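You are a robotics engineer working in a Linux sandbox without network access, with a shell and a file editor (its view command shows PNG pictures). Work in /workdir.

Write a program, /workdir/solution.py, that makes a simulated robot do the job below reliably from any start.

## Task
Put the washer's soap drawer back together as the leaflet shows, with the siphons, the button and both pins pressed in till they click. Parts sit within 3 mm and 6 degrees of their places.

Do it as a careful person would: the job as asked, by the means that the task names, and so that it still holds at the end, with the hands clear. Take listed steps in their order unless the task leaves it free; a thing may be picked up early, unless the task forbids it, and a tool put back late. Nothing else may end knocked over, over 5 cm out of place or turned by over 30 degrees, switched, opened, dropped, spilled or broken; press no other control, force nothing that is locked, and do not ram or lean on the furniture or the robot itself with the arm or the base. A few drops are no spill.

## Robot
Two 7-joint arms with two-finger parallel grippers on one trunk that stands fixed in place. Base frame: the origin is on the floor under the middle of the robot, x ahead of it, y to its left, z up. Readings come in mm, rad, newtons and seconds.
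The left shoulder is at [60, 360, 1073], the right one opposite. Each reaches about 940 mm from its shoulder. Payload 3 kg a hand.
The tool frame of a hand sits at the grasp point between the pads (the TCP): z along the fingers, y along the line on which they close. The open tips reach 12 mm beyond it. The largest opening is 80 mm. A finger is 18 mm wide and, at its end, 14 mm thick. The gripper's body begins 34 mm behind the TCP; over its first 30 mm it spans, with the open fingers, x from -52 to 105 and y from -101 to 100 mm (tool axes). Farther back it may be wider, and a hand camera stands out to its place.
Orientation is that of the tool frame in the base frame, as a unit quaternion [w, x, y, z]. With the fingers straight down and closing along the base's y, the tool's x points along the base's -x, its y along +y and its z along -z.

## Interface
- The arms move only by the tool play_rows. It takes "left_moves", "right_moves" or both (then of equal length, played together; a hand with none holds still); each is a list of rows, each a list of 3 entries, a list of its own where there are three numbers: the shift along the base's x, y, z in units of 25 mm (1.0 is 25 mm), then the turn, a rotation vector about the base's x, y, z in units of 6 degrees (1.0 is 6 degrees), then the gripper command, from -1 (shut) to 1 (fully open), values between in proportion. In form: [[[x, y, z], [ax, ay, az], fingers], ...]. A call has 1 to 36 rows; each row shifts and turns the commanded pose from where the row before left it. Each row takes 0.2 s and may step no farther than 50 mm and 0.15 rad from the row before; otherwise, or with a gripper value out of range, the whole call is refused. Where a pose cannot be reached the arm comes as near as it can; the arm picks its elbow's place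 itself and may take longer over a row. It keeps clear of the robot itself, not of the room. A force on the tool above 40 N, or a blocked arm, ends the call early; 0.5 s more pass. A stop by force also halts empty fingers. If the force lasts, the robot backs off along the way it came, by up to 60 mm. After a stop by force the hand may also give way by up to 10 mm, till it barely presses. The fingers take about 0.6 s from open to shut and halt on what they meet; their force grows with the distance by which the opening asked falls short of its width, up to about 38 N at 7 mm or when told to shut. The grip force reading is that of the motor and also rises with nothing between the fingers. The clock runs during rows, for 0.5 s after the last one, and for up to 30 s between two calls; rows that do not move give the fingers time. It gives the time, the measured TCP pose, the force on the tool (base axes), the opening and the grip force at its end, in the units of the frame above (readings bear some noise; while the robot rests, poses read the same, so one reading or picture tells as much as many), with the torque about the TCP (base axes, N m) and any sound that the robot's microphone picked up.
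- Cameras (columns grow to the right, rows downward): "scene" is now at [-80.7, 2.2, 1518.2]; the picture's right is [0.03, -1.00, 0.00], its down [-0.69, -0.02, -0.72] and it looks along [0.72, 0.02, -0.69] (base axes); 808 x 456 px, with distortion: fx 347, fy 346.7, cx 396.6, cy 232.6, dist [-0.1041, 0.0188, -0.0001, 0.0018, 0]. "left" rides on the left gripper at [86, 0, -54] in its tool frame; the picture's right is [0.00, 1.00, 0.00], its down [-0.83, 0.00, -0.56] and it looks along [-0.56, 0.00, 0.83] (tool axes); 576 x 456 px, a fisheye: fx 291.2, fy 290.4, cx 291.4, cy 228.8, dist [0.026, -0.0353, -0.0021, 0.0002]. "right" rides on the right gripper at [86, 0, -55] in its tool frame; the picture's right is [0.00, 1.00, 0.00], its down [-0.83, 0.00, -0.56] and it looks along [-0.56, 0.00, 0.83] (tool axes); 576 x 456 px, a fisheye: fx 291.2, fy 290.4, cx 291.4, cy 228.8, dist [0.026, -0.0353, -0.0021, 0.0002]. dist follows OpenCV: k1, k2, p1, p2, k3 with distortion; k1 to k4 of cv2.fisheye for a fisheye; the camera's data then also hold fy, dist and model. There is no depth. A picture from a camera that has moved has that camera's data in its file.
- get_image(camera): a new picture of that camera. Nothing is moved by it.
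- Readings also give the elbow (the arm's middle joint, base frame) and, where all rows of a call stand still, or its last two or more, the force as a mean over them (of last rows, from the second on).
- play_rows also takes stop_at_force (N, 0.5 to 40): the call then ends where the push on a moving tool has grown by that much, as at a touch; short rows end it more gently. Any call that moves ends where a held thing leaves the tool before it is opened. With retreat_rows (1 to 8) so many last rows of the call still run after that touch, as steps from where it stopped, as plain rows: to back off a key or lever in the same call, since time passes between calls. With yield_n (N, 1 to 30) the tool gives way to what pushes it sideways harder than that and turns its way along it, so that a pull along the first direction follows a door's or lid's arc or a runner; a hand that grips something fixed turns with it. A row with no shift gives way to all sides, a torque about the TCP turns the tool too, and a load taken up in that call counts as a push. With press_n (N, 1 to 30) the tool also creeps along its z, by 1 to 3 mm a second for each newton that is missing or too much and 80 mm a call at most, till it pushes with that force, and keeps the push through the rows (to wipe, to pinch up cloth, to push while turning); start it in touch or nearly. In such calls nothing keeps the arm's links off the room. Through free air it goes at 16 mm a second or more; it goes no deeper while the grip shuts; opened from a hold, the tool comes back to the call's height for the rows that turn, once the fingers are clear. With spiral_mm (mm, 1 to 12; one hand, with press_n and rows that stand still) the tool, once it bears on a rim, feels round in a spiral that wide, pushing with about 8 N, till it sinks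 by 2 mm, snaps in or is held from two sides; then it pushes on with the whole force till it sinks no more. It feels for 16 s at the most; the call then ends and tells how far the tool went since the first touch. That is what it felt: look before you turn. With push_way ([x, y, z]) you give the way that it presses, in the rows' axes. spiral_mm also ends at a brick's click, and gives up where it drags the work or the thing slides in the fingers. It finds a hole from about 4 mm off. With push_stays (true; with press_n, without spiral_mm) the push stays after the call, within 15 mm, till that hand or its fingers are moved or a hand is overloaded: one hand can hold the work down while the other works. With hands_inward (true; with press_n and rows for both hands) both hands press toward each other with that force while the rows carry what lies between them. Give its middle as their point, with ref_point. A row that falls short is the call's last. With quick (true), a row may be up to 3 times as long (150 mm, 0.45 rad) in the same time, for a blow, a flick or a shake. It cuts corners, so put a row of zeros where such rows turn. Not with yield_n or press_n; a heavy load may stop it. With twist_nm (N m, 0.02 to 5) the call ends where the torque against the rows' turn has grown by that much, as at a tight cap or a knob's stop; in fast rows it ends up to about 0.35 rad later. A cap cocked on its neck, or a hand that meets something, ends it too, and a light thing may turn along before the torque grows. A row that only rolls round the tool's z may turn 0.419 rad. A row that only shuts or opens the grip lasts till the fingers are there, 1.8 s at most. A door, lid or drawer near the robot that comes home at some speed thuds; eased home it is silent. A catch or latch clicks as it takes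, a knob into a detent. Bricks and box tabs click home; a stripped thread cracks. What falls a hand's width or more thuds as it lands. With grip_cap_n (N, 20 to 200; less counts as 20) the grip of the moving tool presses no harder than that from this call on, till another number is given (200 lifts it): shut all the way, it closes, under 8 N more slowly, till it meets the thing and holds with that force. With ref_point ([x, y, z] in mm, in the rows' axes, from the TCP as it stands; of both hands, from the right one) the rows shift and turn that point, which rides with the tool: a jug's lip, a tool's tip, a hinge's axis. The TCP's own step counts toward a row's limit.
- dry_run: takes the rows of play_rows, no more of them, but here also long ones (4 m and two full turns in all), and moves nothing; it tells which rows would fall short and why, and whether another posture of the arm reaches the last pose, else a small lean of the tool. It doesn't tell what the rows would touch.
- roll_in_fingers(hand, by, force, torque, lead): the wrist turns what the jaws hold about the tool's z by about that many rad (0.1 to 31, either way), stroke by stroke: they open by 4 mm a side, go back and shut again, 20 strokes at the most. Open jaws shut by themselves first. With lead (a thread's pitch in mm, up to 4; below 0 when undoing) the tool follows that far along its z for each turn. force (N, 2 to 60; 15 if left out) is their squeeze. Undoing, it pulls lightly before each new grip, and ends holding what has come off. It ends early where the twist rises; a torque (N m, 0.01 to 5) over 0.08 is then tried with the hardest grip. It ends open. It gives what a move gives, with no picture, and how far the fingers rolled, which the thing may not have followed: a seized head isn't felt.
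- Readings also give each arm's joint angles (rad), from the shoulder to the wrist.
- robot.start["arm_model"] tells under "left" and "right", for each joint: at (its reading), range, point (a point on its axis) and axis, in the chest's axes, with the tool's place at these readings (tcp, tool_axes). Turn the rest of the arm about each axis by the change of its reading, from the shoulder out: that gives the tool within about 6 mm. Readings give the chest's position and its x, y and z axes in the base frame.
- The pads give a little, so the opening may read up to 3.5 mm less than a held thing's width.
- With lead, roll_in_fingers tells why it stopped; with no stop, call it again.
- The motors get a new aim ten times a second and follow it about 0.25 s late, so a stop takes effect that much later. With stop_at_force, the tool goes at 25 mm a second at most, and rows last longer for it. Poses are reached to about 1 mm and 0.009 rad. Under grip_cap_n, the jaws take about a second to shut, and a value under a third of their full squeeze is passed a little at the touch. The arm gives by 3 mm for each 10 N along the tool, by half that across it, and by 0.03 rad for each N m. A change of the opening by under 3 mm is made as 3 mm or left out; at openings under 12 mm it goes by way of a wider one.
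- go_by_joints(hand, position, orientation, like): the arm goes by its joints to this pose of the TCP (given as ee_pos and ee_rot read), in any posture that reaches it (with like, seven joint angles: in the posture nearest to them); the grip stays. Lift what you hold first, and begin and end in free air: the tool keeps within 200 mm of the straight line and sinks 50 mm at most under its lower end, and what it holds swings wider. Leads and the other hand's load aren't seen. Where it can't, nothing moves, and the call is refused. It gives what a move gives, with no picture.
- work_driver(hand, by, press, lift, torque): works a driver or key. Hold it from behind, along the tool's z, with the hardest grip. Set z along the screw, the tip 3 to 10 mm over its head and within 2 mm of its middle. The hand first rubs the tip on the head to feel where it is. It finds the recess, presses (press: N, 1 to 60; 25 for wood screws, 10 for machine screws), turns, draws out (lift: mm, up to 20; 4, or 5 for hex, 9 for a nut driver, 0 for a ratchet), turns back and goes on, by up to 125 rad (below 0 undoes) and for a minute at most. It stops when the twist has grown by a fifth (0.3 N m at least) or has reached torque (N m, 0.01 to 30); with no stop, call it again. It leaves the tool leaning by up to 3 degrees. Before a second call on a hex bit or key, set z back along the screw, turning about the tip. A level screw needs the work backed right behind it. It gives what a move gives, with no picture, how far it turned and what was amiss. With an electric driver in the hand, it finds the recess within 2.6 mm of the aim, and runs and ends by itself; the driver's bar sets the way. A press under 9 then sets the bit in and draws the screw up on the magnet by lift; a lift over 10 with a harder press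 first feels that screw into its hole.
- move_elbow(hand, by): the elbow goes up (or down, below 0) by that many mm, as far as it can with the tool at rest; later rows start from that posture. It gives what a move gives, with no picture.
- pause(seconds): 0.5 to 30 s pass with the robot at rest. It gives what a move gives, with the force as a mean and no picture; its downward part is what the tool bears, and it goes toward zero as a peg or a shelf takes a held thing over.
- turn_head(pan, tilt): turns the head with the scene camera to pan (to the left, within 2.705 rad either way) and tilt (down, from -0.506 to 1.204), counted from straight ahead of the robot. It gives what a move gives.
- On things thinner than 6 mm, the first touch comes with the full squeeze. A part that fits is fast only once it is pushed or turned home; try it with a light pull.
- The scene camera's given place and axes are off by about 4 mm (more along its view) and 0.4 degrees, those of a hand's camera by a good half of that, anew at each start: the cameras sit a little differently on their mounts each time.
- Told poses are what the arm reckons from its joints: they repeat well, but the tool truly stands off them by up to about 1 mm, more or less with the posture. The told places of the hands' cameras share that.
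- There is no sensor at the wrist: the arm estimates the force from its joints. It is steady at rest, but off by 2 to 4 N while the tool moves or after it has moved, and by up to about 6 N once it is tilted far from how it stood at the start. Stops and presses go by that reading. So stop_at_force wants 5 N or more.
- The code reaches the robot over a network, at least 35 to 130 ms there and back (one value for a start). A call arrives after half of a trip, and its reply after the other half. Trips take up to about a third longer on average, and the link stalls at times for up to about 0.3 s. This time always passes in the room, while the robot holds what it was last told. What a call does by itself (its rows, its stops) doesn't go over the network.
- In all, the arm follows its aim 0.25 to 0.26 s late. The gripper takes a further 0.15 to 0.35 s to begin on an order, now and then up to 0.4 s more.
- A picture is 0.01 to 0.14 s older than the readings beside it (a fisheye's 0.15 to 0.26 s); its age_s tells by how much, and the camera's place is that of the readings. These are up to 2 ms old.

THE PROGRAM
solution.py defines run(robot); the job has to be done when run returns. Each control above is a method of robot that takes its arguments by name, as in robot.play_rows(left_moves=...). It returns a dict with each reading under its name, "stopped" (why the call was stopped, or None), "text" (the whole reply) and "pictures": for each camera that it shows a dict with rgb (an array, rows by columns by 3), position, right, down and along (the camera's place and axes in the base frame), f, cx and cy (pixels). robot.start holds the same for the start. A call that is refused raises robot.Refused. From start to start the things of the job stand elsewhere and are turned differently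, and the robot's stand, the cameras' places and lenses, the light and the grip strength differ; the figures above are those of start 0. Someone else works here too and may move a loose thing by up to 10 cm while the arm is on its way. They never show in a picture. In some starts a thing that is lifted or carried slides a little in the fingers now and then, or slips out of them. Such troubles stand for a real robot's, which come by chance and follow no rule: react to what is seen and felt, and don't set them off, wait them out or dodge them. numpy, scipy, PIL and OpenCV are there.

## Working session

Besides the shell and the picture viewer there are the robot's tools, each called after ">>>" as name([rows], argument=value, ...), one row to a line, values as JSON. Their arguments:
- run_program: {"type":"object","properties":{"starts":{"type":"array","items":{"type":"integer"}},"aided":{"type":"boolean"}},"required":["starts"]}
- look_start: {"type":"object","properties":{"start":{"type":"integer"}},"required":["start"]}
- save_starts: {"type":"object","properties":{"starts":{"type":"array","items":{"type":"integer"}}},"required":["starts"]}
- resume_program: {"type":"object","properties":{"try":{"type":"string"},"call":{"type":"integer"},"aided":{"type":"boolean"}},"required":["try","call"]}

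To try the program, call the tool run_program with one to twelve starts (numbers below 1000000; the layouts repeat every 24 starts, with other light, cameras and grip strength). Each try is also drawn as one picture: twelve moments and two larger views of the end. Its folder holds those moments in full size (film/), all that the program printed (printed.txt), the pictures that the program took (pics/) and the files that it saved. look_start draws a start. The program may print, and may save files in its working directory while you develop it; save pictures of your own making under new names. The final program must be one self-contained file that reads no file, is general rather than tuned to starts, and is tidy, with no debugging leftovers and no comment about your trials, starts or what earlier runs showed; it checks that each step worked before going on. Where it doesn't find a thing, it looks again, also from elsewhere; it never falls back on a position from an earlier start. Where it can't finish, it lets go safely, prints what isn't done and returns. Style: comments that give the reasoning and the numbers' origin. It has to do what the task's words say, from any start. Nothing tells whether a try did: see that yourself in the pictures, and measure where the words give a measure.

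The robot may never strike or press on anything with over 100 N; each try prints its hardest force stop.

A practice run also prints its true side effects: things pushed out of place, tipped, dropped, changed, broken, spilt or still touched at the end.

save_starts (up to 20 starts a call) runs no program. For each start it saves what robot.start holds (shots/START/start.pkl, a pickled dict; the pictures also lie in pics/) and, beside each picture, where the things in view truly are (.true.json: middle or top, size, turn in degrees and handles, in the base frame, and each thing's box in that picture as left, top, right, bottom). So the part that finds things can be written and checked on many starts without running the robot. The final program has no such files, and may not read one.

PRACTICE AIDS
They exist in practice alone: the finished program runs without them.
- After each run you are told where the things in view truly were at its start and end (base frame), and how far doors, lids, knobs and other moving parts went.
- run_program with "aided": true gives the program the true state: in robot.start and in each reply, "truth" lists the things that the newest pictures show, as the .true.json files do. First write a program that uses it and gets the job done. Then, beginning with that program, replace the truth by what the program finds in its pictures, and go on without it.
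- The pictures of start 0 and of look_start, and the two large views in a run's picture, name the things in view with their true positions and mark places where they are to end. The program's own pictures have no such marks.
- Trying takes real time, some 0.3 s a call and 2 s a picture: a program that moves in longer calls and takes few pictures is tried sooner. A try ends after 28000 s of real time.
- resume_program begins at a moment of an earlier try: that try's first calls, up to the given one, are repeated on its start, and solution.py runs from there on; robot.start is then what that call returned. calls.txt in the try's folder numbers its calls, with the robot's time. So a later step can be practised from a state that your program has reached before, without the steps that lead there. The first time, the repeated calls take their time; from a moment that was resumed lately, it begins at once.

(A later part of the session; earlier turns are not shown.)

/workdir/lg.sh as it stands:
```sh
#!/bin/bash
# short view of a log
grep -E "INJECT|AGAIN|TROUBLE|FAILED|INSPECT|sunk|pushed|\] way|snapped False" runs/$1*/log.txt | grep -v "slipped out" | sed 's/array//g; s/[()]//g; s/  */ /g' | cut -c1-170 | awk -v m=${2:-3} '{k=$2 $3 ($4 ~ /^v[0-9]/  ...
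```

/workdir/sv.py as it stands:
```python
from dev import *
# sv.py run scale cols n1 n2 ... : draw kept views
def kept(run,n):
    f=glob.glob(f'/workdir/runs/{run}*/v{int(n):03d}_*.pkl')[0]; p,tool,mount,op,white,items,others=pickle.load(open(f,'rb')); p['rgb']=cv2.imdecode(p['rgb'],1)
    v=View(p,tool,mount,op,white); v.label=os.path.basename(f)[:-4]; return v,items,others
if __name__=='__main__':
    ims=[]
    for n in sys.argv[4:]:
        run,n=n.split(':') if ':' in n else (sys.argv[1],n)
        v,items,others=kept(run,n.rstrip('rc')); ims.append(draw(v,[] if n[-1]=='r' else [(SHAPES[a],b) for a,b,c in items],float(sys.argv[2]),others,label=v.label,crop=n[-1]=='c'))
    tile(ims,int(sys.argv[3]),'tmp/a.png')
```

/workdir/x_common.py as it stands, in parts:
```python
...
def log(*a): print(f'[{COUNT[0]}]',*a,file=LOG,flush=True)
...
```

>>> run_program(starts=[54,55,56,57,58,59,60,61,62,63,64,65])

```text
start 54: the program ran to its end; ended at 951 s after 504 calls; force stops 1, the hardest at 40 N; side effects: none; picture: runs/028_start54/film.png
truly, at the start (base frame, mm): soap drawer body middle [600.0, 19.0, 772.0], turned 24.0 degrees; strainer middle [679.0, 295.0, 778.0], turned -101.0 degrees; gel gate middle [669.0, 246.0, 779.0], turned -101.0 degrees; prewash divider middle [689.0, 344.0, 778.0], turned -101.0 degrees; softener cup middle [530.0, 364.0, 762.0], turned 156.0 degrees; bleach cup middle [455.0, 227.0, 762.0], turned 46.0 degrees; cup cover middle [378.0, -10.0, 749.0], turned -67.0 degrees; drawer front middle [655.0, -206.0, 775.0], turned 88.0 degrees; softener siphon middle [474.0, -156.0, 751.0], turned 59.0 degrees; bleach siphon middle [418.0, -319.0, 751.0], turned -72.0 degrees; release button middle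 [686.0, -124.0, 751.0], turned -169.0 degrees; locking pin middle [770.0, -246.0, 748.0], turned -109.0 degrees; locking pin middle [763.0, -453.0, 748.0], turned 41.0 degrees; draining block middle [679.0, 295.0, 751.0], turned -101.0 degrees; leaflet middle [853.0, 16.0, 873.0], turned -90.0 degrees; pin holder middle [580.0, -400.0, 752.0], turned -90.0 degrees
truly, at the end (base frame, mm): soap drawer body middle [579.0, 51.0, 772.0], turned -171.0 degrees; strainer middle [670.0, 92.0, 776.0], turned -171.0 degrees; gel gate middle [603.0, 83.0, 777.0], turned -171.0 degrees; prewash divider middle [544.0, 74.0, 777.0], turned -171.0 degrees; softener cup middle [621.0, 18.0, 766.0], turned -171.0 degrees; bleach cup middle [553.0, 8.0, 766.0], turned 9.0 degrees; cup cover middle [587.0, 14.0, 804.0], turned 9.0 degrees; drawer front middle [464.0, 34.0, 775.0], turned -172.0 degrees; softener siphon middle [621.0, 18.0, 781.0], turned -170.0 degrees; bleach siphon middle [553.0, 8.0, 781.0], turned 69.0 degrees; release button middle [687.0, 28.0, 794.0], turned -73.0 degrees; locking pin middle [473.0, 77.0, 796.0], turned -91.0 degrees; locking pin middle [486.0, -6.0, 796.0], turned 112.0 degrees; pin holder middle [580.0, -400.0, 752.0], turned -90.0 degrees
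All parts were fitted.

start 55: the program ran to its end; ended at 916 s after 468 calls; force stops 0; side effects: none; picture: runs/028_start55/film.png
truly, at the start (base frame, mm): soap drawer body middle [805.0, -85.0, 772.0], turned 82.0 degrees; strainer middle [782.0, 188.0, 778.0], turned -111.0 degrees; gel gate middle [764.0, 141.0, 779.0], turned -111.0 degrees; prewash divider middle [800.0, 234.0, 778.0], turned -111.0 degrees; softener cup middle [632.0, -55.0, 762.0], turned -131.0 degrees; bleach cup middle [594.0, 231.0, 762.0], turned 31.0 degrees; cup cover middle [536.0, 39.0, 749.0], turned -98.0 degrees; drawer front middle [923.0, -356.0, 775.0], turned 135.0 degrees; softener siphon middle [573.0, -323.0, 751.0], turned -39.0 degrees; bleach siphon middle [645.0, -470.0, 751.0], turned 96.0 degrees; release button middle [629.0, -403.0, 751.0], turned -130.0 degrees; locking pin middle [540.0, -99.0, 748.0], turned 155.0 degrees; locking pin middle [749.0, -470.0, 748.0], turned -173.0 degrees; pin holder middle [730.0, -400.0, 752.0], turned -90.0 degrees
truly, at the end (base frame, mm): soap drawer body middle [659.0, -78.0, 772.0], turned 51.0 degrees; strainer middle [620.0, -170.0, 776.0], turned 51.0 degrees; gel gate middle [663.0, -117.0, 777.0], turned 51.0 degrees; prewash divider middle [701.0, -71.0, 777.0], turned 51.0 degrees; softener cup middle [607.0, -81.0, 766.0], turned 50.0 degrees; bleach cup middle [650.0, -28.0, 766.0], turned 51.0 degrees; cup cover middle [628.0, -55.0, 804.0], turned 51.0 degrees; drawer front middle [733.0, 13.0, 775.0], turned 51.0 degrees; softener siphon middle [607.0, -81.0, 781.0], turned 60.0 degrees; bleach siphon middle [650.0, -28.0, 781.0], turned -127.0 degrees; release button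 middle [565.0, -133.0, 794.0], turned 131.0 degrees; locking pin middle [756.0, -26.0, 796.0], turned 123.0 degrees; locking pin middle [691.0, 27.0, 796.0], turned 133.0 degrees
All parts were fitted.

start 56: the program ran to its end; ended at 763 s after 419 calls; force stops 0; side effects: none; picture: runs/028_start56/film.png
truly, at the start (base frame, mm): soap drawer body middle [594.0, 128.0, 772.0], turned -174.0 degrees; strainer middle [724.0, 355.0, 778.0], turned -87.0 degrees; gel gate middle [726.0, 305.0, 779.0], turned -87.0 degrees; prewash divider middle [722.0, 405.0, 778.0], turned -87.0 degrees; softener cup middle [584.0, 319.0, 762.0], turned -64.0 degrees; bleach cup middle [491.0, 420.0, 762.0], turned -94.0 degrees; cup cover middle [812.0, 78.0, 749.0], turned -110.0 degrees; drawer front middle [852.0, -335.0, 775.0], turned 169.0 degrees; softener siphon middle [522.0, -12.0, 751.0], turned -85.0 degrees; bleach siphon middle [697.0, -71.0, 751.0], turned 162.0 degrees; release button middle [498.0, -304.0, 751.0], turned -100.0 degrees; locking pin middle [639.0, -408.0, 748.0], turned -88.0 degrees; locking pin middle [618.0, -161.0, 748.0], turned 109.0 degrees; draining block middle [724.0, 355.0, 751.0], turned -87.0 degrees; pin holder middle [680.0, -350.0, 752.0], turned -90.0 degrees; leaflet middle [997.0, 46.0, 873.0], turned -91.0 degrees
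truly, at the end (base frame, mm): soap drawer body middle [592.0, 128.0, 772.0], turned -174.0 degrees; strainer middle [684.0, 165.0, 776.0], turned -174.0 degrees; gel gate middle [617.0, 158.0, 777.0], turned -174.0 degrees; prewash divider middle [558.0, 152.0, 777.0], turned -174.0 degrees; softener cup middle [632.0, 92.0, 766.0], turned 6.0 degrees; bleach cup middle [563.0, 86.0, 766.0], turned 6.0 degrees; cup cover middle [597.0, 89.0, 804.0], turned 6.0 degrees; drawer front middle [475.0, 115.0, 775.0], turned -174.0 degrees; softener siphon middle [632.0, 92.0, 781.0], turned -176.0 degrees; bleach siphon middle [563.0, 86.0, 781.0], turned -22.0 degrees; release button middle [698.0, 100.0, 794.0], turned 95.0 degrees; locking pin middle [487.0, 159.0, 796.0], turned -95.0 degrees; locking pin middle [495.0, 76.0, 796.0], turned 100.0 degrees
All parts were fitted.

start 57: the program ran to its end; ended at 769 s after 397 calls; force stops 0; side effects: none; picture: runs/028_start57/film.png
truly, at the start (base frame, mm): soap drawer body middle [703.0, -70.0, 772.0], turned 11.0 degrees; strainer middle [726.0, 332.0, 778.0], turned -80.0 degrees; gel gate middle [734.0, 283.0, 779.0], turned -80.0 degrees; prewash divider middle [717.0, 381.0, 778.0], turned -80.0 degrees; softener cup middle [613.0, 470.0, 762.0], turned 70.0 degrees; bleach cup middle [534.0, 369.0, 762.0], turned 91.0 degrees; cup cover middle [559.0, 93.0, 749.0], turned -161.0 degrees; drawer front middle [547.0, -460.0, 775.0], turned 50.0 degrees; softener siphon middle [445.0, -131.0, 751.0], turned -86.0 degrees; bleach siphon middle [656.0, -203.0, 751.0], turned -30.0 degrees; release button middle [846.0, -281.0, 751.0], turned -89.0 degrees; locking pin middle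 [760.0, -210.0, 748.0], turned -168.0 degrees; locking pin middle [559.0, -192.0, 748.0], turned 82.0 degrees; pin holder middle [680.0, -350.0, 752.0], turned -90.0 degrees; draining block middle [726.0, 332.0, 751.0], turned -80.0 degrees
truly, at the end (base frame, mm): soap drawer body middle [634.0, -16.0, 772.0], turned -155.0 degrees; strainer middle [708.0, 50.0, 776.0], turned 25.0 degrees; gel gate middle [648.0, 22.0, 777.0], turned -155.0 degrees; prewash divider middle [594.0, -4.0, 777.0], turned 25.0 degrees; softener cup middle [683.0, -35.0, 766.0], turned 25.0 degrees; bleach cup middle [621.0, -65.0, 766.0], turned -155.0 degrees; cup cover middle [652.0, -51.0, 804.0], turned -155.0 degrees; drawer front middle [528.0, -66.0, 775.0], turned -155.0 degrees; softener siphon middle [683.0, -35.0, 781.0], turned -157.0 degrees; bleach siphon middle [621.0, -65.0, 781.0], turned -156.0 degrees; release button middle [743.0, -7.0, 794.0], turned 116.0 degrees; locking pin middle [524.0, -21.0, 796.0], turned 96.0 degrees; locking pin middle [560.0, -97.0, 796.0], turned 105.0 degrees; pin holder middle [680.0, -350.0, 752.0], turned -90.0 degrees
All parts were fitted.

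start 58: the program ran to its end; ended at 712 s after 406 calls; force stops 0; side effects: none; picture: runs/028_start58/film.png
truly, at the start (base frame, mm): soap drawer body middle [790.0, 26.0, 772.0], turned -84.0 degrees; strainer middle [819.0, 292.0, 778.0], turned -72.0 degrees; gel gate middle [835.0, 245.0, 779.0], turned -72.0 degrees; prewash divider middle [804.0, 340.0, 778.0], turned -72.0 degrees; softener cup middle [537.0, 197.0, 762.0], turned 6.0 degrees; bleach cup middle [496.0, 46.0, 762.0], turned -123.0 degrees; cup cover middle [595.0, -106.0, 749.0], turned 36.0 degrees; drawer front middle [834.0, -217.0, 775.0], turned -179.0 degrees; softener siphon middle [737.0, -319.0, 751.0], turned -175.0 degrees; bleach siphon middle [687.0, -233.0, 751.0], turned 117.0 degrees; release button middle [818.0, -354.0, 751.0], turned 171.0 degrees; locking pin middle [621.0, -254.0, 748.0], turned 169.0 degrees; locking pin middle [597.0, -341.0, 748.0], turned 78.0 degrees; draining block middle [819.0, 292.0, 751.0], turned -72.0 degrees; pin holder middle [730.0, -400.0, 752.0], turned -90.0 degrees
truly, at the end (base frame, mm): soap drawer body middle [679.0, 138.0, 772.0], turned -83.0 degrees; strainer middle [640.0, 230.0, 776.0], turned -83.0 degrees; gel gate middle [648.0, 163.0, 777.0], turned -83.0 degrees; prewash divider middle [655.0, 104.0, 777.0], turned -83.0 degrees; softener cup middle [713.0, 178.0, 766.0], turned 97.0 degrees; bleach cup middle [722.0, 110.0, 766.0], turned 97.0 degrees; cup cover middle [717.0, 144.0, 804.0], turned 97.0 degrees; drawer front middle [693.0, 21.0, 775.0], turned -83.0 degrees; softener siphon middle [713.0, 178.0, 781.0], turned -92.0 degrees; bleach siphon middle [722.0, 110.0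, 781.0], turned -81.0 degrees; release button middle [706.0, 244.0, 794.0], turned -161.0 degrees; locking pin middle [733.0, 42.0, 796.0], turned 177.0 degrees; locking pin middle [649.0, 32.0, 796.0], turned 177.0 degrees
All parts were fitted.

start 59: the program ran to its end; ended at 743 s after 396 calls; force stops 0; side effects: none; picture: runs/028_start59/film.png
truly, at the start (base frame, mm): soap drawer body middle [588.0, 143.0, 772.0], turned 79.0 degrees; strainer middle [660.0, 383.0, 778.0], turned -69.0 degrees; gel gate middle [678.0, 337.0, 779.0], turned -69.0 degrees; prewash divider middle [642.0, 430.0, 778.0], turned -69.0 degrees; softener cup middle [782.0, 213.0, 762.0], turned 98.0 degrees; bleach cup middle [642.0, 559.0, 762.0], turned -89.0 degrees; cup cover middle [484.0, 485.0, 749.0], turned 68.0 degrees; drawer front middle [618.0, -335.0, 775.0], turned 98.0 degrees; softener siphon middle [789.0, -87.0, 751.0], turned -106.0 degrees; bleach siphon middle [442.0, 167.0, 751.0], turned 131.0 degrees; release button middle [515.0, -116.0, 751.0], turned 12.0 degrees; locking pin middle [745.0, -30.0, 748.0], turned -102.0 degrees; locking pin middle [541.0, -237.0, 748.0], turned 149.0 degrees; draining block middle [660.0, 383.0, 751.0], turned -69.0 degrees; pin holder middle [680.0, -250.0, 752.0], turned -90.0 degrees
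truly, at the end (base frame, mm): soap drawer body middle [596.0, 119.0, 772.0], turned -116.0 degrees; strainer middle [614.0, 217.0, 776.0], turned -116.0 degrees; gel gate middle [584.0, 157.0, 777.0], turned -116.0 degrees; prewash divider middle [558.0, 103.0, 777.0], turned -116.0 degrees; softener cup middle [646.0, 134.0, 766.0], turned 64.0 degrees; bleach cup middle [616.0, 72.0, 766.0], turned -116.0 degrees; cup cover middle [632.0, 103.0, 804.0], turned 64.0 degrees; drawer front middle [544.0, 14.0, 775.0], turned -117.0 degrees; softener siphon middle [646.0, 134.0, 781.0], turned -116.0 degrees; bleach siphon middle [616.0, 72.0, 781.0], turned -113.0 degrees; release button middle [676.0, 193.0, 794.0], turned 153.0 degrees; locking pin middle [513.0, 47.0, 796.0], turned 142.0 degrees; locking pin middle [588.0, 9.0, 796.0], turned 145.0 degrees; draining block middle [660.0, 383.0, 751.0], turned -69.0 degrees
All parts were fitted.

start 60: the program ran to its end; ended at 784 s after 436 calls; force stops 1, the hardest at 41 N; side effects: none; picture: runs/028_start60/film.png
truly, at the start (base frame, mm): soap drawer body middle [797.0, 30.0, 772.0], turned 138.0 degrees; strainer middle [735.0, 294.0, 778.0], turned -113.0 degrees; gel gate middle [716.0, 248.0, 779.0], turned -113.0 degrees; prewash divider middle [755.0, 341.0, 778.0], turned -113.0 degrees; softener cup middle [562.0, 383.0, 762.0], turned 172.0 degrees; bleach cup middle [592.0, 150.0, 762.0], turned 109.0 degrees; cup cover middle [571.0, -9.0, 749.0], turned 60.0 degrees; drawer front middle [836.0, -205.0, 775.0], turned -170.0 degrees; softener siphon middle [677.0, -162.0, 751.0], turned 109.0 degrees; bleach siphon middle [741.0, -186.0, 751.0], turned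 -83.0 degrees; release button middle [676.0, -244.0, 751.0], turned -141.0 degrees; locking pin middle [572.0, -376.0, 748.0], turned -80.0 degrees; locking pin middle [543.0, -310.0, 748.0], turned -149.0 degrees; draining block middle [735.0, 294.0, 751.0], turned -113.0 degrees; pin holder middle [780.0, -350.0, 752.0], turned -90.0 degrees
truly, at the end (base frame, mm): soap drawer body middle [695.0, 129.0, 772.0], turned 154.0 degrees; strainer middle [793.0, 111.0, 776.0], turned 154.0 degrees; gel gate middle [733.0, 141.0, 777.0], turned 154.0 degrees; prewash divider middle [679.0, 167.0, 777.0], turned 154.0 degrees; softener cup middle [711.0, 78.0, 766.0], turned 154.0 degrees; bleach cup middle [648.0, 107.0, 766.0], turned 154.0 degrees; cup cover middle [680.0, 93.0, 804.0], turned 154.0 degrees; drawer front middle [590.0, 181.0, 775.0], turned 153.0 degrees; softener siphon middle [711.0, 78.0, 781.0], turned 152.0 degrees; bleach siphon middle [648.0, 107.0, 781.0], turned 163.0 degrees; release button middle [770.0, 49.0, 794.0], turned -103.0 degrees; locking pin middle [623.0, 211.0, 796.0], turned -118.0 degrees; locking pin middle [586.0, 135.0, 796.0], turned -125.0 degrees
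All parts were fitted.

start 61: the program ran to its end; ended at 1023 s after 523 calls; force stops 0; side effects: none; picture: runs/028_start61/film.png
truly, at the start (base frame, mm): soap drawer body middle [793.0, 130.0, 772.0], turned 59.0 degrees; strainer middle [793.0, 375.0, 778.0], turned -90.0 degrees; gel gate middle [793.0, 325.0, 779.0], turned -90.0 degrees; prewash divider middle [793.0, 425.0, 778.0], turned -90.0 degrees; softener cup middle [891.0, 386.0, 762.0], turned 100.0 degrees; bleach cup middle [685.0, 469.0, 762.0], turned 142.0 degrees; cup cover middle [591.0, 190.0, 749.0], turned -79.0 degrees; drawer front middle [733.0, -71.0, 775.0], turned -94.0 degrees; softener siphon middle [619.0, -113.0, 751.0], turned 109.0 degrees; bleach siphon middle [729.0, -139.0, 751.0], turned -1.0 degrees; release button middle [880.0, -76.0, 751.0], turned -106.0 degrees; locking pin middle [598.0, 19.0, 748.0], turned -157.0 degrees; locking pin middle [550.0, -245.0, 748.0], turned -163.0 degrees; pin holder middle [780.0, -250.0, 752.0], turned -90.0 degrees
truly, at the end (base frame, mm): soap drawer body middle [741.0, 129.0, 772.0], turned -106.0 degrees; strainer middle [742.0, 229.0, 776.0], turned 74.0 degrees; gel gate middle [723.0, 165.0, 777.0], turned 74.0 degrees; prewash divider middle [706.0, 107.0, 777.0], turned 74.0 degrees; softener cup middle [788.0, 153.0, 766.0], turned -106.0 degrees; bleach cup middle [769.0, 87.0, 766.0], turned -106.0 degrees; cup cover middle [779.0, 120.0, 804.0], turned 74.0 degrees; drawer front middle [709.0, 17.0, 775.0], turned -106.0 degrees; softener siphon middle [788.0, 153.0, 781.0], turned -90.0 degrees; bleach siphon middle [769.0, 87.0, 781.0], turned -97.0 degrees; release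 button middle [808.0, 217.0, 794.0], turned 175.0 degrees; locking pin middle [673.0, 44.0, 796.0], turned 162.0 degrees; locking pin middle [753.0, 20.0, 796.0], turned 172.0 degrees
All parts were fitted.

start 62: the program ran to its end; ended at 763 s after 401 calls; force stops 0; side effects: none; picture: runs/028_start62/film.png
truly, at the start (base frame, mm): soap drawer body middle [524.0, 65.0, 772.0], turned 26.0 degrees; strainer middle [708.0, 343.0, 778.0], turned -105.0 degrees; gel gate middle [695.0, 295.0, 779.0], turned -105.0 degrees; prewash divider middle [721.0, 391.0, 778.0], turned -105.0 degrees; softener cup middle [718.0, -11.0, 762.0], turned 122.0 degrees; bleach cup middle [482.0, 376.0, 762.0], turned -117.0 degrees; cup cover middle [693.0, -217.0, 749.0], turned -11.0 degrees; drawer front middle [410.0, -149.0, 775.0], turned 1.0 degrees; softener siphon middle [695.0, -434.0, 751.0], turned 179.0 degrees; bleach siphon middle [555.0, -423.0, 751.0], turned -169.0 degrees; release button middle [856.0, -284.0, 751.0], turned -26.0 degrees; locking pin middle [769.0, -343.0, 748.0], turned -110.0 degrees; locking pin middle [549.0, -98.0, 748.0], turned -40.0 degrees; pin holder middle [630.0, -350.0, 752.0], turned -90.0 degrees; draining block middle [708.0, 343.0, 751.0], turned -105.0 degrees
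truly, at the end (base frame, mm): soap drawer body middle [524.0, 67.0, 772.0], turned 26.0 degrees; strainer middle [450.0, 0.0, 776.0], turned 26.0 degrees; gel gate middle [510.0, 30.0, 777.0], turned 26.0 degrees; prewash divider middle [564.0, 57.0, 777.0], turned 26.0 degrees; softener cup middle [474.0, 87.0, 766.0], turned -154.0 degrees; bleach cup middle [535.0, 118.0, 766.0], turned -153.0 degrees; cup cover middle [505.0, 102.0, 804.0], turned 26.0 degrees; drawer front middle [629.0, 120.0, 775.0], turned 27.0 degrees; softener siphon middle [474.0, 87.0, 781.0], turned 162.0 degrees; bleach siphon middle [535.0, 118.0, 781.0], turned -155.0 degrees; release button middle [414.0, 57.0, 794.0], turned 103.0 degrees; locking pin middle [633.0, 75.0, 796.0], turned 124.0 degrees; locking pin middle [596.0, 150.0, 796.0], turned 126.0 degrees; pin holder middle [630.0, -350.0, 752.0], turned -90.0 degrees
All parts were fitted.

start 63: the program ran to its end; ended at 733 s after 414 calls; force stops 0; side effects: none; picture: runs/028_start63/film.png
truly, at the start (base frame, mm): soap drawer body middle [728.0, 112.0, 772.0], turned 106.0 degrees; strainer middle [766.0, 354.0, 778.0], turned -59.0 degrees; gel gate middle [792.0, 311.0, 779.0], turned -59.0 degrees; prewash divider middle [741.0, 397.0, 778.0], turned -59.0 degrees; softener cup middle [483.0, 297.0, 762.0], turned -119.0 degrees; bleach cup middle [507.0, 482.0, 762.0], turned 77.0 degrees; cup cover middle [513.0, 138.0, 749.0], turned -93.0 degrees; drawer front middle [725.0, -137.0, 775.0], turned 176.0 degrees; softener siphon middle [590.0, -88.0, 751.0], turned 112.0 degrees; bleach siphon middle [520.0, 3.0, 751.0], turned 141.0 degrees; release button middle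 [648.0, -308.0, 751.0], turned -32.0 degrees; locking pin middle [484.0, -172.0, 748.0], turned -114.0 degrees; locking pin middle [661.0, -70.0, 748.0], turned -106.0 degrees; pin holder middle [680.0, -250.0, 752.0], turned -90.0 degrees; draining block middle [766.0, 354.0, 751.0], turned -59.0 degrees
truly, at the end (base frame, mm): soap drawer body middle [668.0, 180.0, 772.0], turned -75.0 degrees; strainer middle [617.0, 265.0, 776.0], turned -75.0 degrees; gel gate middle [634.0, 200.0, 777.0], turned -75.0 degrees; prewash divider middle [651.0, 142.0, 777.0], turned -75.0 degrees; softener cup middle [696.0, 225.0, 766.0], turned -75.0 degrees; bleach cup middle [715.0, 159.0, 766.0], turned 105.0 degrees; cup cover middle [706.0, 191.0, 804.0], turned 105.0 degrees; drawer front middle [699.0, 66.0, 775.0], turned -75.0 degrees; softener siphon middle [696.0, 225.0, 781.0], turned -76.0 degrees; bleach siphon middle [715.0, 159.0, 781.0], turned -76.0 degrees; release button middle [679.0, 289.0, 794.0], turned -176.0 degrees; locking pin middle [736.0, 93.0, 796.0], turned -155.0 degrees; locking pin middle [654.0, 71.0, 796.0], turned -154.0 degrees
All parts were fitted.

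start 64: the program ran to its end; ended at 848 s after 459 calls; force stops 1, the hardest at 43 N; side effects: none; picture: runs/028_start64/film.png
truly, at the start (base frame, mm): soap drawer body middle [780.0, 63.0, 772.0], turned -156.0 degrees; strainer middle [610.0, 415.0, 778.0], turned -86.0 degrees; gel gate middle [613.0, 365.0, 779.0], turned -86.0 degrees; prewash divider middle [607.0, 465.0, 778.0], turned -86.0 degrees; softener cup middle [509.0, 379.0, 762.0], turned -98.0 degrees; bleach cup middle [688.0, 578.0, 762.0], turned 17.0 degrees; cup cover middle [541.0, 59.0, 749.0], turned -52.0 degrees; drawer front middle [570.0, -160.0, 775.0], turned 10.0 degrees; softener siphon middle [833.0, -104.0, 751.0], turned 75.0 degrees; bleach siphon middle [590.0, -284.0, 751.0], turned 165.0 degrees; release button middle [772.0, -191.0, 751.0], turned 70.0 degrees; locking pin middle [762.0, -111.0, 748.0], turned -8.0 degrees; locking pin middle [651.0, -194.0, 748.0], turned -91.0 degrees; pin holder middle [730.0, -250.0, 752.0], turned -90.0 degrees; draining block middle [610.0, 415.0, 751.0], turned -86.0 degrees
truly, at the end (base frame, mm): soap drawer body middle [732.0, 132.0, 772.0], turned 101.0 degrees; strainer middle [776.0, 43.0, 776.0], turned 100.0 degrees; gel gate middle [763.0, 109.0, 777.0], turned 101.0 degrees; prewash divider middle [753.0, 168.0, 777.0], turned 101.0 degrees; softener cup middle [699.0, 89.0, 766.0], turned 101.0 degrees; bleach cup middle [688.0, 157.0, 766.0], turned -80.0 degrees; cup cover middle [693.0, 123.0, 804.0], turned 100.0 degrees; drawer front middle [710.0, 247.0, 775.0], turned 101.0 degrees; softener siphon middle [699.0, 89.0, 781.0], turned 91.0 degrees; bleach siphon middle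 [688.0, 157.0, 781.0], turned -61.0 degrees; release button middle [713.0, 24.0, 794.0], turned -157.0 degrees; locking pin middle [672.0, 224.0, 796.0], turned 172.0 degrees; locking pin middle [754.0, 239.0, 796.0], turned -172.0 degrees; draining block middle [610.0, 415.0, 751.0], turned -86.0 degrees
All parts were fitted.

start 65: the program ran to its end; ended at 822 s after 448 calls; force stops 0; side effects: none; picture: runs/028_start65/film.png
truly, at the start (base frame, mm): soap drawer body middle [738.0, 53.0, 772.0], turned -11.0 degrees; strainer middle [810.0, 254.0, 778.0], turned -67.0 degrees; gel gate middle [829.0, 208.0, 779.0], turned -67.0 degrees; prewash divider middle [790.0, 300.0, 778.0], turned -67.0 degrees; softener cup middle [522.0, 142.0, 762.0], turned 80.0 degrees; bleach cup middle [676.0, 347.0, 762.0], turned -88.0 degrees; cup cover middle [522.0, -37.0, 749.0], turned -76.0 degrees; drawer front middle [838.0, -165.0, 775.0], turned 2.0 degrees; softener siphon middle [765.0, -116.0, 751.0], turned -105.0 degrees; bleach siphon middle [583.0, -191.0, 751.0], turned 110.0 degrees; release button middle [693.0, -80.0, 751.0], turned -24.0 degrees; locking pin middle [647.0, -257.0, 748.0], turned -113.0 degrees; locking pin middle [823.0, -472.0, 748.0], turned 176.0 degrees; pin holder middle [730.0, -400.0, 752.0], turned -90.0 degrees; draining block middle [810.0, 254.0, 751.0], turned -67.0 degrees
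truly, at the end (base frame, mm): soap drawer body middle [676.0, 130.0, 772.0], turned -72.0 degrees; strainer middle [619.0, 212.0, 776.0], turned -72.0 degrees; gel gate middle [640.0, 149.0, 777.0], turned -72.0 degrees; prewash divider middle [659.0, 92.0, 777.0], turned -72.0 degrees; softener cup middle [702.0, 176.0, 766.0], turned -72.0 degrees; bleach cup middle [722.0, 112.0, 766.0], turned 108.0 degrees; cup cover middle [712.0, 144.0, 804.0], turned 108.0 degrees; drawer front middle [712.0, 19.0, 775.0], turned -72.0 degrees; softener siphon middle [702.0, 176.0, 781.0], turned -45.0 degrees; bleach siphon middle [722.0, 112.0, 781.0], turned -68.0 degrees; release button middle [681.0, 240.0, 794.0], turned -176.0 degrees; locking pin middle [747.0, 47.0, 796.0], turned -152.0 degrees; locking pin middle [667.0, 21.0, 797.0], turned 140.0 degrees
All parts were fitted.
```

```bash
cd /workdir; ls runs/028_start54/film | head -30 | tr '\n' ' '; for s in 54 55 56 57 58 59 60 61 62 63 64 65; do echo == $s; ./lg.sh 028_start$s | grep -v INSPECT | cut -c1-120; grep -h -B2 "passed its limit" runs/028_start$s/log.txt | cut -c1-130; done
```

```text
00_0s.png 01_44s.png 02_77s.png 03_118s.png 04_165s.png 05_210s.png 06_296s.png 07_378s.png 08_531s.png 09_737s.png 10_820s.png 11_951s.png == 54
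[156] TROUBLE the left hand met something on its way
[171] AGAIN bleach siphon v033 0.85 [418.6 -67.6 754.9] tilt 85 in body [177.7 95. 14.9] true []
[171] way bleach siphon left pinch w18 o30 lean0 [-5.2 0. 29.6] [ 1. 0. -0.1]
[450] TROUBLE the second pin was not where it had been
[458] AGAIN second pin v097 0.60 [ 720.3 -290.8 748.6] tilt 92 in body [-86.8 359.5 8.6] true []
[283] grasp front 7.6 8
[286] load front v061 0.96/293 [-0.4  0.  -0.1  0.9  0.5 -0.1] 7.6
[288]    >> stopped in row 2 (right hand): the force on the tool passed its limit at 40 N (the readings are from after the stop); 
== 55
[127] sunk strainer
[216] TROUBLE the left hand met something on its way
[231] AGAIN softener siphon v043 1.00 [607.3 297.7 749.9] tilt 86 in body [262.5 275.8 9.9] true []
[343] way front right seat w8 o24 lean-30 [ 6.9 0. 74.4] [-0. -0.5 -0.9]
== 56
[153] AGAIN bleach siphon v031 0.94 [633.7 -42. 750.9] tilt 86 in body [-19.9 172.1 10.9] true []
[232] way cover left seat w12 o28 lean10 [ 0. 0. 20.4] [-0. -0.2 -1. ]
== 57
== 58
== 59
[95] sunk strainer
[117] TROUBLE the softener cup was not where it had been
[125] AGAIN softener cup v022 0.81 [814.5 265.5 762.3] tilt 0 in body [-228.9 124.7 22.3] true []
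[343] TROUBLE the second pin was not where it had been
[351] AGAIN second pin v071 0.66 [745. -30.5 748.1] tilt 92 in body [ 67.7 200.5 8.1] true []
== 60
[321] snapped False
[331] pushed button 1.4470885389297337 True
[316] press [-2.2 -0.   0.6 -0.1 -0.3 -0.3] F [-8.4  1.4 34.6] 20.7
[317] press [-2.2  0.2  0.4 -0.1 -0.3 -0.3] F [-9.7  2.1 37.7] 20.7
[318]    >> stopped in row 3 (left hand): the force on the tool passed its limit at 41 N (the readings are from after the stop); t
== 61
[206] TROUBLE the fingers met something on the way down to the softener siphon
[217] AGAIN softener siphon v045 0.50 [ 607.5 -133.4 751. ] tilt 86 in body [293.2 -58.5 11. ] true []
[224] TROUBLE the fingers met something on the way down to the softener siphon
[235] AGAIN softener siphon v050 0.52 [ 608.4 -134.6 751. ] tilt 86 in body [294.1 -57.4 11. ] true []
[313] TROUBLE the front was not where it had been
[321] AGAIN front v070 0.82 [632.3 -82.5 774.1] tilt 91 in body [238. -48.3 34.1] true []
[375] way front left pinch w53 o65 lean0 [-11.4 0. 36.9] [1. 0. 0.]
== 62
[161] TROUBLE the softener siphon was not where it had been
[169] AGAIN softener siphon v034 0.91 [ 748.5 -486.8 752.9] tilt 87 in body [ -40.3 -596.9 12.9] true []
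== 63
[114] TROUBLE the bleach cup is not to be seen in its place
[122] sunk bleach cup
== 64
[134] TROUBLE the softener cup is not to be seen in its place
[142] sunk softener cup
[327] press [-1.2  1.3  0.3 -0.  -0.4 -0.1] F [-7.2  6.7 34.7] 20.4
[328] press [-1.2  1.3  0.3 -0.  -0.4 -0.1] F [-8.8  7.5 38.4] 20.4
[329]    >> stopped in row 2 (left hand): the force on the tool passed its limit at 43 N (the readings are from after the stop); t
== 65
[390] AGAIN second pin v077 0.83 [618.7 -45.3 747.9] tilt 90 in body [ 152.1 -109.1 7.9] true []
```

View /workdir/runs/028_start65/film.png

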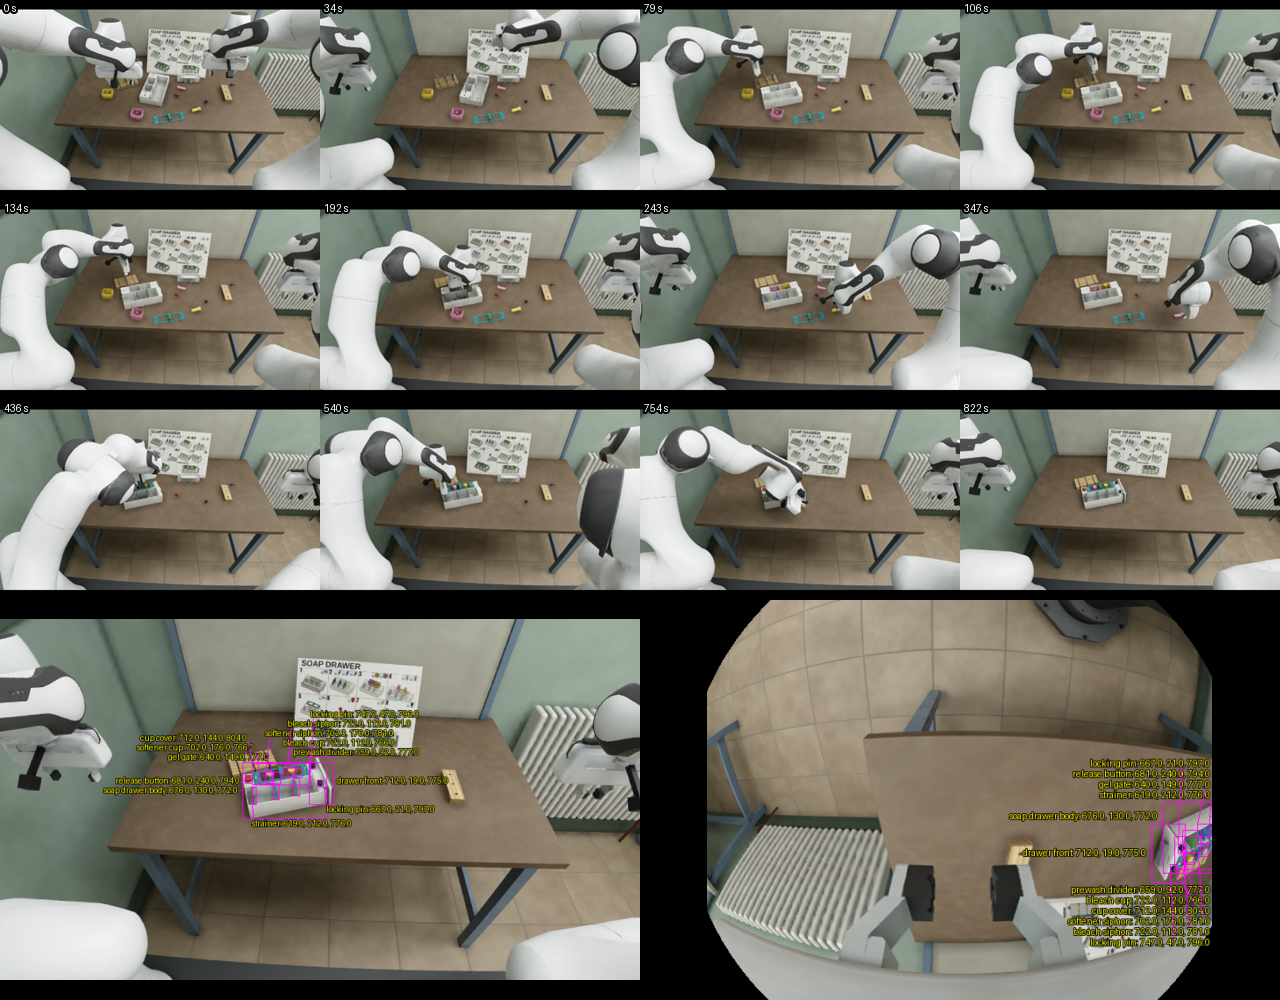

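```bash
cd /workdir && p(){ awk -v a=$2 -v b=$3 '{n=substr($1,2,length($1)-2)+0} n>=a && n<=b' runs/028_start$1/log.txt | cut -c1-190; echo; }; p 54 148 166; p 55 208 226; p 54 276 294; p 60 300 332; p 64 312 334; p 61 198 206
```

```text
[149] meet [-1.6 -0.3  0.5 -0.1  0.2  0.1]
[150] grasp bleach siphon 21.4 23.0
[153] tilt bleach siphon v032 0.89/102 [ 1.8 -0.4 -0.4 -0.  -0.1 -0. ]
[155]    >> stopped in row 5 (right hand): the held thing left the tool; the commanded pose is now the measured one
[155] travel left 881 450.6 78.7 [-1.2  0.6  1.5  2.8 -0.4  0.2 -0.6]
[156] TROUBLE the left hand met something on its way
[156] unwind left 0 [-1.5  0.7  1.8  2.8 -0.4  0.4 -0.6]
[162] TROUBLE the bleach siphon slipped out of the fingers

[211] grasp softener siphon 16.7 18.0
[214] load softener siphon v042 0.82/71 [ 2.4 -0.1  3.1  0.   5.8 -0.4] 9.7
[215]    >> heard: thud | stopped in row 1 (right hand): the held thing left the tool; the commanded pose is now the measured one
[215] travel left 894 373.4 51.9 [ 0.4 -0.7 -0.8  2.6 -0.5  1.2 -0. ]
[216] TROUBLE the left hand met something on its way
[217] travel left 1060 0.6 0.4 [ 0.4 -0.7 -0.8  2.6 -0.5  1.2 -0. ]
[220] TROUBLE the softener siphon slipped out of the fingers
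[222] travel left 930 1.1 0.6 [ 2.4 -0.8 -1.9  2.  -0.9  1.1 -2.8]
[223] unwind left 0 [ 2.4 -0.8 -1.9  2.  -0.9  1.1 -2.8]

[278] locate front v060 0.91 0.93/279 [-0.1  0.5 -0.   0.   0.  -0.1]
[283] grasp front 7.6 8
[286] load front v061 0.96/293 [-0.4  0.  -0.1  0.9  0.5 -0.1] 7.6
[288]    >> stopped in row 2 (right hand): the force on the tool passed its limit at 40 N (the readings are from after the stop); the commanded pose is now the measured one
[290] locate front v062 0.93 0.95/270 [ 2.3 -0.2 -0.   0.   0.  -0.1]
[293] locate button v063 0.90 1.00/58 [ 0.   0.1 -0.9 -2.4 -0.  -0. ]

[300] locate body v061 0.85 0.85/475 [-0.2  0.  -0.7  0.   0.   0.1]
[300] load button v062 0.91/43 [ 0.   0.  -3.7  0.  -0.  -0. ] 20.7
[302] locate body v063 0.84 0.84/505 [-0.5 -0.1  0.3  0.   0.   0. ]
[302] load button v064 1.00/43 [ 0.   0.  -3.7  0.  -0.  -0. ] 20.7
[304] down [-0.3 -0.4 19.1 -0.2  0.1 -0.3] F [ 1.5 -2.1  0.5] 20.7
[307] down [-0.5 -0.1  1.6 -0.2  0.1 -0.3] F [-0.7 -1.7  8.1] 20.7
[308] press [-0.9 -0.   1.5 -0.2  0.1 -0.3] F [-1.8 -1.7 11.7] 20.7
[309] press [-0.9 -0.1  1.5 -0.1 -0.1 -0.3] F [-1.5 -1.4 14.1] 20.7
[310] press [-1.1 -0.2  1.4 -0.2 -0.2 -0.3] F [-2.9 -0.7 17.5] 20.7
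[311] press [-1.2 -0.3  1.4 -0.1 -0.2 -0.3] F [-4.  -1.4 20.4] 20.7
[312] press [-1.6 -0.3  1.3 -0.1 -0.3 -0.3] F [-5.2 -0.8 23.7] 20.7
[313] press [-1.9 -0.   0.6 -0.1 -0.2 -0.3] F [-4.7 -0.7 25.1] 20.7
[314] press [-2.2 -0.   0.6 -0.1 -0.3 -0.3] F [-4.5 -0.6 27.3] 20.7
[315] press [-2.2 -0.   0.6 -0.1 -0.3 -0.3] F [-7.   0.5 31.1] 20.7
[316] press [-2.2 -0.   0.6 -0.1 -0.3 -0.3] F [-8.4  1.4 34.6] 20.7
[317] press [-2.2  0.2  0.4 -0.1 -0.3 -0.3] F [-9.7  2.1 37.7] 20.7
[318]    >> stopped in row 3 (left hand): the force on the tool passed its limit at 41 N (the readings are from after the stop); the commanded pose is now the measured one
[318] press [-4.4  0.7  1.6 -0.1 -0.4 -0.3] F [ 1.5 -4.1  6.4] 20.7
[321] snapped False
[322] SEATED button true []
[323] travel left 858 3.4 0.2 [ 0.2  1.   0.4  1.1 -0.4  1.1 -3. ]
[324] locate body v065 0.82 0.83/476 [-3.8 -0.3 -1.   0.   0.   0.2]
[328] press [ 0.8 -0.   2.4 -0.1  0.5  0.1] F [-2.1 -1.2 14.5] 0.0
[329] press [ 1.6  0.   2.2 -0.1  0.6  0.1] F [-3.2 -0.1 21. ] 0.0
[330]    >> heard: snap
[330] press [ 1.8  0.   1.3 -0.   0.8  0. ] F [-5.4 -0.1 29.2] 0.0
[331] pushed button 1.4470885389297337 True
[332] == checkpoint front

[313] locate body v065 0.84 0.85/508 [-0.7 -0.1  1.1  0.   0.   0. ]
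[313] load button v066 0.86/44 [ 0.  -0.  -2.8 -0.  -0.   0. ] 20.4
[315] down [-1.  -0.1 18.8  0.  -0.5  0.2] F [ 0.8  1.  -0.7] 20.4
[318] down [ 0.1  0.5  1.3 -0.1 -0.5  0.2] F [-0.4  1.9  5.9] 20.4
[319] press [ 0.1  0.4  1.2 -0.2 -0.6  0.2] F [0.5 2.  8.9] 20.4
[320] press [-0.   0.5  1.1 -0.2 -0.6  0.2] F [-0.6  3.  12.4] 20.4
[321] press [-0.3  0.6  0.3 -0.  -0.4  0. ] F [-2.3  3.6 14.6] 20.4
[322] press [-0.3  0.6  0.3 -0.  -0.4  0. ] F [-3.9  4.2 17.8] 20.4
[323] press [-0.3  0.6  0.3  0.  -0.3  0. ] F [-5.1  5.  21.4] 20.4
[324] press [-0.6  1.   0.3  0.  -0.3  0. ] F [-6.5  5.  24.6] 20.4
[325] press [-1.1  1.3  0.3 -0.  -0.4 -0.1] F [-6.6  5.2 28. ] 20.4
[326] press [-1.1  1.3  0.3 -0.  -0.4 -0.1] F [-5.6  5.9 31. ] 20.4
[327] press [-1.2  1.3  0.3 -0.  -0.4 -0.1] F [-7.2  6.7 34.7] 20.4
[328] press [-1.2  1.3  0.3 -0.  -0.4 -0.1] F [-8.8  7.5 38.4] 20.4
[329]    >> stopped in row 2 (left hand): the force on the tool passed its limit at 43 N (the readings are from after the stop); the commanded pose is now the measured one
[329] press [-1.6  2.3  0.4  0.  -0.3  0.2] F [-0.1  3.1  3.4] 20.4
[331]    >> heard: snap
[332] snapped True
[332] SEATED button true []
[332] == checkpoint front
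[334] locate front v067 0.95 0.98/288 [0.2 2.6 0.1 0.  0.  0. ]

[200] snapped True
[200] SEATED bleach siphon true []
[200] == checkpoint softener siphon
[202] locate softener siphon v044 0.89 0.90/108 [ 0.   0.1 -0.6 -0.6  0.   0. ]
[205]    >> stopped in row 3 (left hand): felt
[205] touch [ -5.7  -0.5 -32.4  -0.4   0.    0.2]
[206] TROUBLE the fingers met something on the way down to the softener siphon
```

```bash
cd /workdir && grep -E "^ *(28[6-9]) " runs/028_start54/calls.txt | cut -c1-400; head -3 runs/028_start54/calls.txt | cut -c1-200; grep -E "^ *(20[1-6]) " runs/028_start61/calls.txt | cut -c1-300; awk '{n=substr($1,2,length($1)-2)+0} n>=206 && n<=245' runs/028_start61/log.txt | cut -c1-150; python - <<'EOF'
import glob,re,collections,numpy as np
d=collections.defaultdict(list)
for f in sorted(glob.glob('/workdir/runs/02[78]*/log.txt')):
    t=open(f).read()
    for n in ['button','first pin','second pin','bleach siphon','softener siphon']:
        m=re.findall(r'load '+n+r' v\d+ \S+ \[(.*?)\]',t)
        if m: d[n].append(f'{float(m[0].split()[0]):.1f}/{float(m[-1].split()[2]):.1f}')
for k,v in d.items(): print(k,*v)
EOF
python sv.py 028_start61 1.3 2 44 028_start54:61
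```

```text
286 548.9 s get_image
287 551.2 s play_rows
288 552.2 s play_rows
289 553.8 s play_rows
1 3.8 s play_rows
2 6.5 s play_rows
3 8.4 s play_rows
201 374.3 s play_rows
202 374.4 s get_image
203 375.9 s play_rows
204 377.1 s play_rows
205 378.4 s play_rows
206 379.8 s play_rows
[206] TROUBLE the fingers met something on the way down to the softener siphon
[207] unwind right 0 [-2.6  0.9  2.2  2.6 -0.7  1.3  0.1]
[217] AGAIN softener siphon v045 0.50 [ 607.5 -133.4  751. ] tilt 86 in body [293.2 -58.5  11. ] true []
[218] travel right 930 0.8 0.2 [ 0.4 -0.7 -0.8  2.6 -0.5  1.2  0. ]
[220] locate softener siphon v049 0.60 0.68/104 [ 0.   0.6  0.1  1.  -0.  -0.1]
[223]    >> stopped in row 6 (left hand): felt
[223] touch [ -0.7   0.3 -23.6   0.   -0.1  -0. ]
[224] TROUBLE the fingers met something on the way down to the softener siphon
[226] travel right 930 0.6 0.2 [ 2.4 -0.8 -1.9  2.  -0.9  1.1 -2.7]
[227] unwind right 0 [ 2.4 -0.8 -1.9  2.  -0.9  1.1 -2.7]
[235] AGAIN softener siphon v050 0.52 [ 608.4 -134.6  751. ] tilt 86 in body [294.1 -57.4  11. ] true []
[238] locate softener siphon v054 0.43 0.45/118 [-0.  -1.  -0.5 -0.8 -0.   0. ]
[243] grasp softener siphon 21.4 23.0
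button -1.1/-1.9 -1.3/-0.7 4.0/0.4 -1.2/-0.4 -0.2/0.4 -1.3/-0.6 -0.8/6.8 4.1/1.9 -0.3/0.9 -0.9/-0.4 -0.2/-0.2 -1.0/-3.7 -1.2/-0.7 0.1/-0.5 -1.8/0.4 -0.3/-2.8 -2.3/-0.7
first pin -2.0/-2.0 -1.1/-1.3 1.2/1.3 -1.2/-0.2 -0.6/1.2 -0.1/0.5 0.0/1.3 0.9/1.7 -1.0/0.1 0.2/-0.4 -1.1/-0.9 0.6/1.8 0.8/-0.2 -1.5/-0.1 -0.4/-0.7 1.5/-1.3 -0.9/-0.6
second pin -1.4/-2.3 -0.3/-1.0 0.4/-0.2 -0.3/-2.6 -1.4/-0.0 -0.6/0.0 -0.4/0.4 -1.1/0.5 -1.0/-0.9 -0.3/-2.5 0.4/0.7 1.0/-2.9 -0.5/-0.3 0.6/-0.4 0.0/-0.7 0.3/0.3 -0.4/-0.3
bleach siphon -0.9/1.3 -0.5/0.3 -0.2/0.5 -0.2/0.0 -0.4/1.6 -1.1/0.3 -0.3/-0.0 -1.5/1.5 -1.0/-0.1 -0.7/-0.1 -0.8/0.1 0.1/-0.3 -1.6/1.3 -0.3/0.2 0.0/0.4 -0.2/0.4 -4.8/0.5
softener siphon -1.1/0.7 0.3/2.6 -2.2/-0.2 -0.3/0.9 -1.8/0.8 -1.0/2.4 2.4/3.9 -0.7/-0.7 -0.4/0.4 0.6/1.5 -0.8/1.9 0.6/-0.9 0.7/1.7 -0.0/0.8 0.6/1.5 -0.0/-0.4 -1.0/-0.1
```

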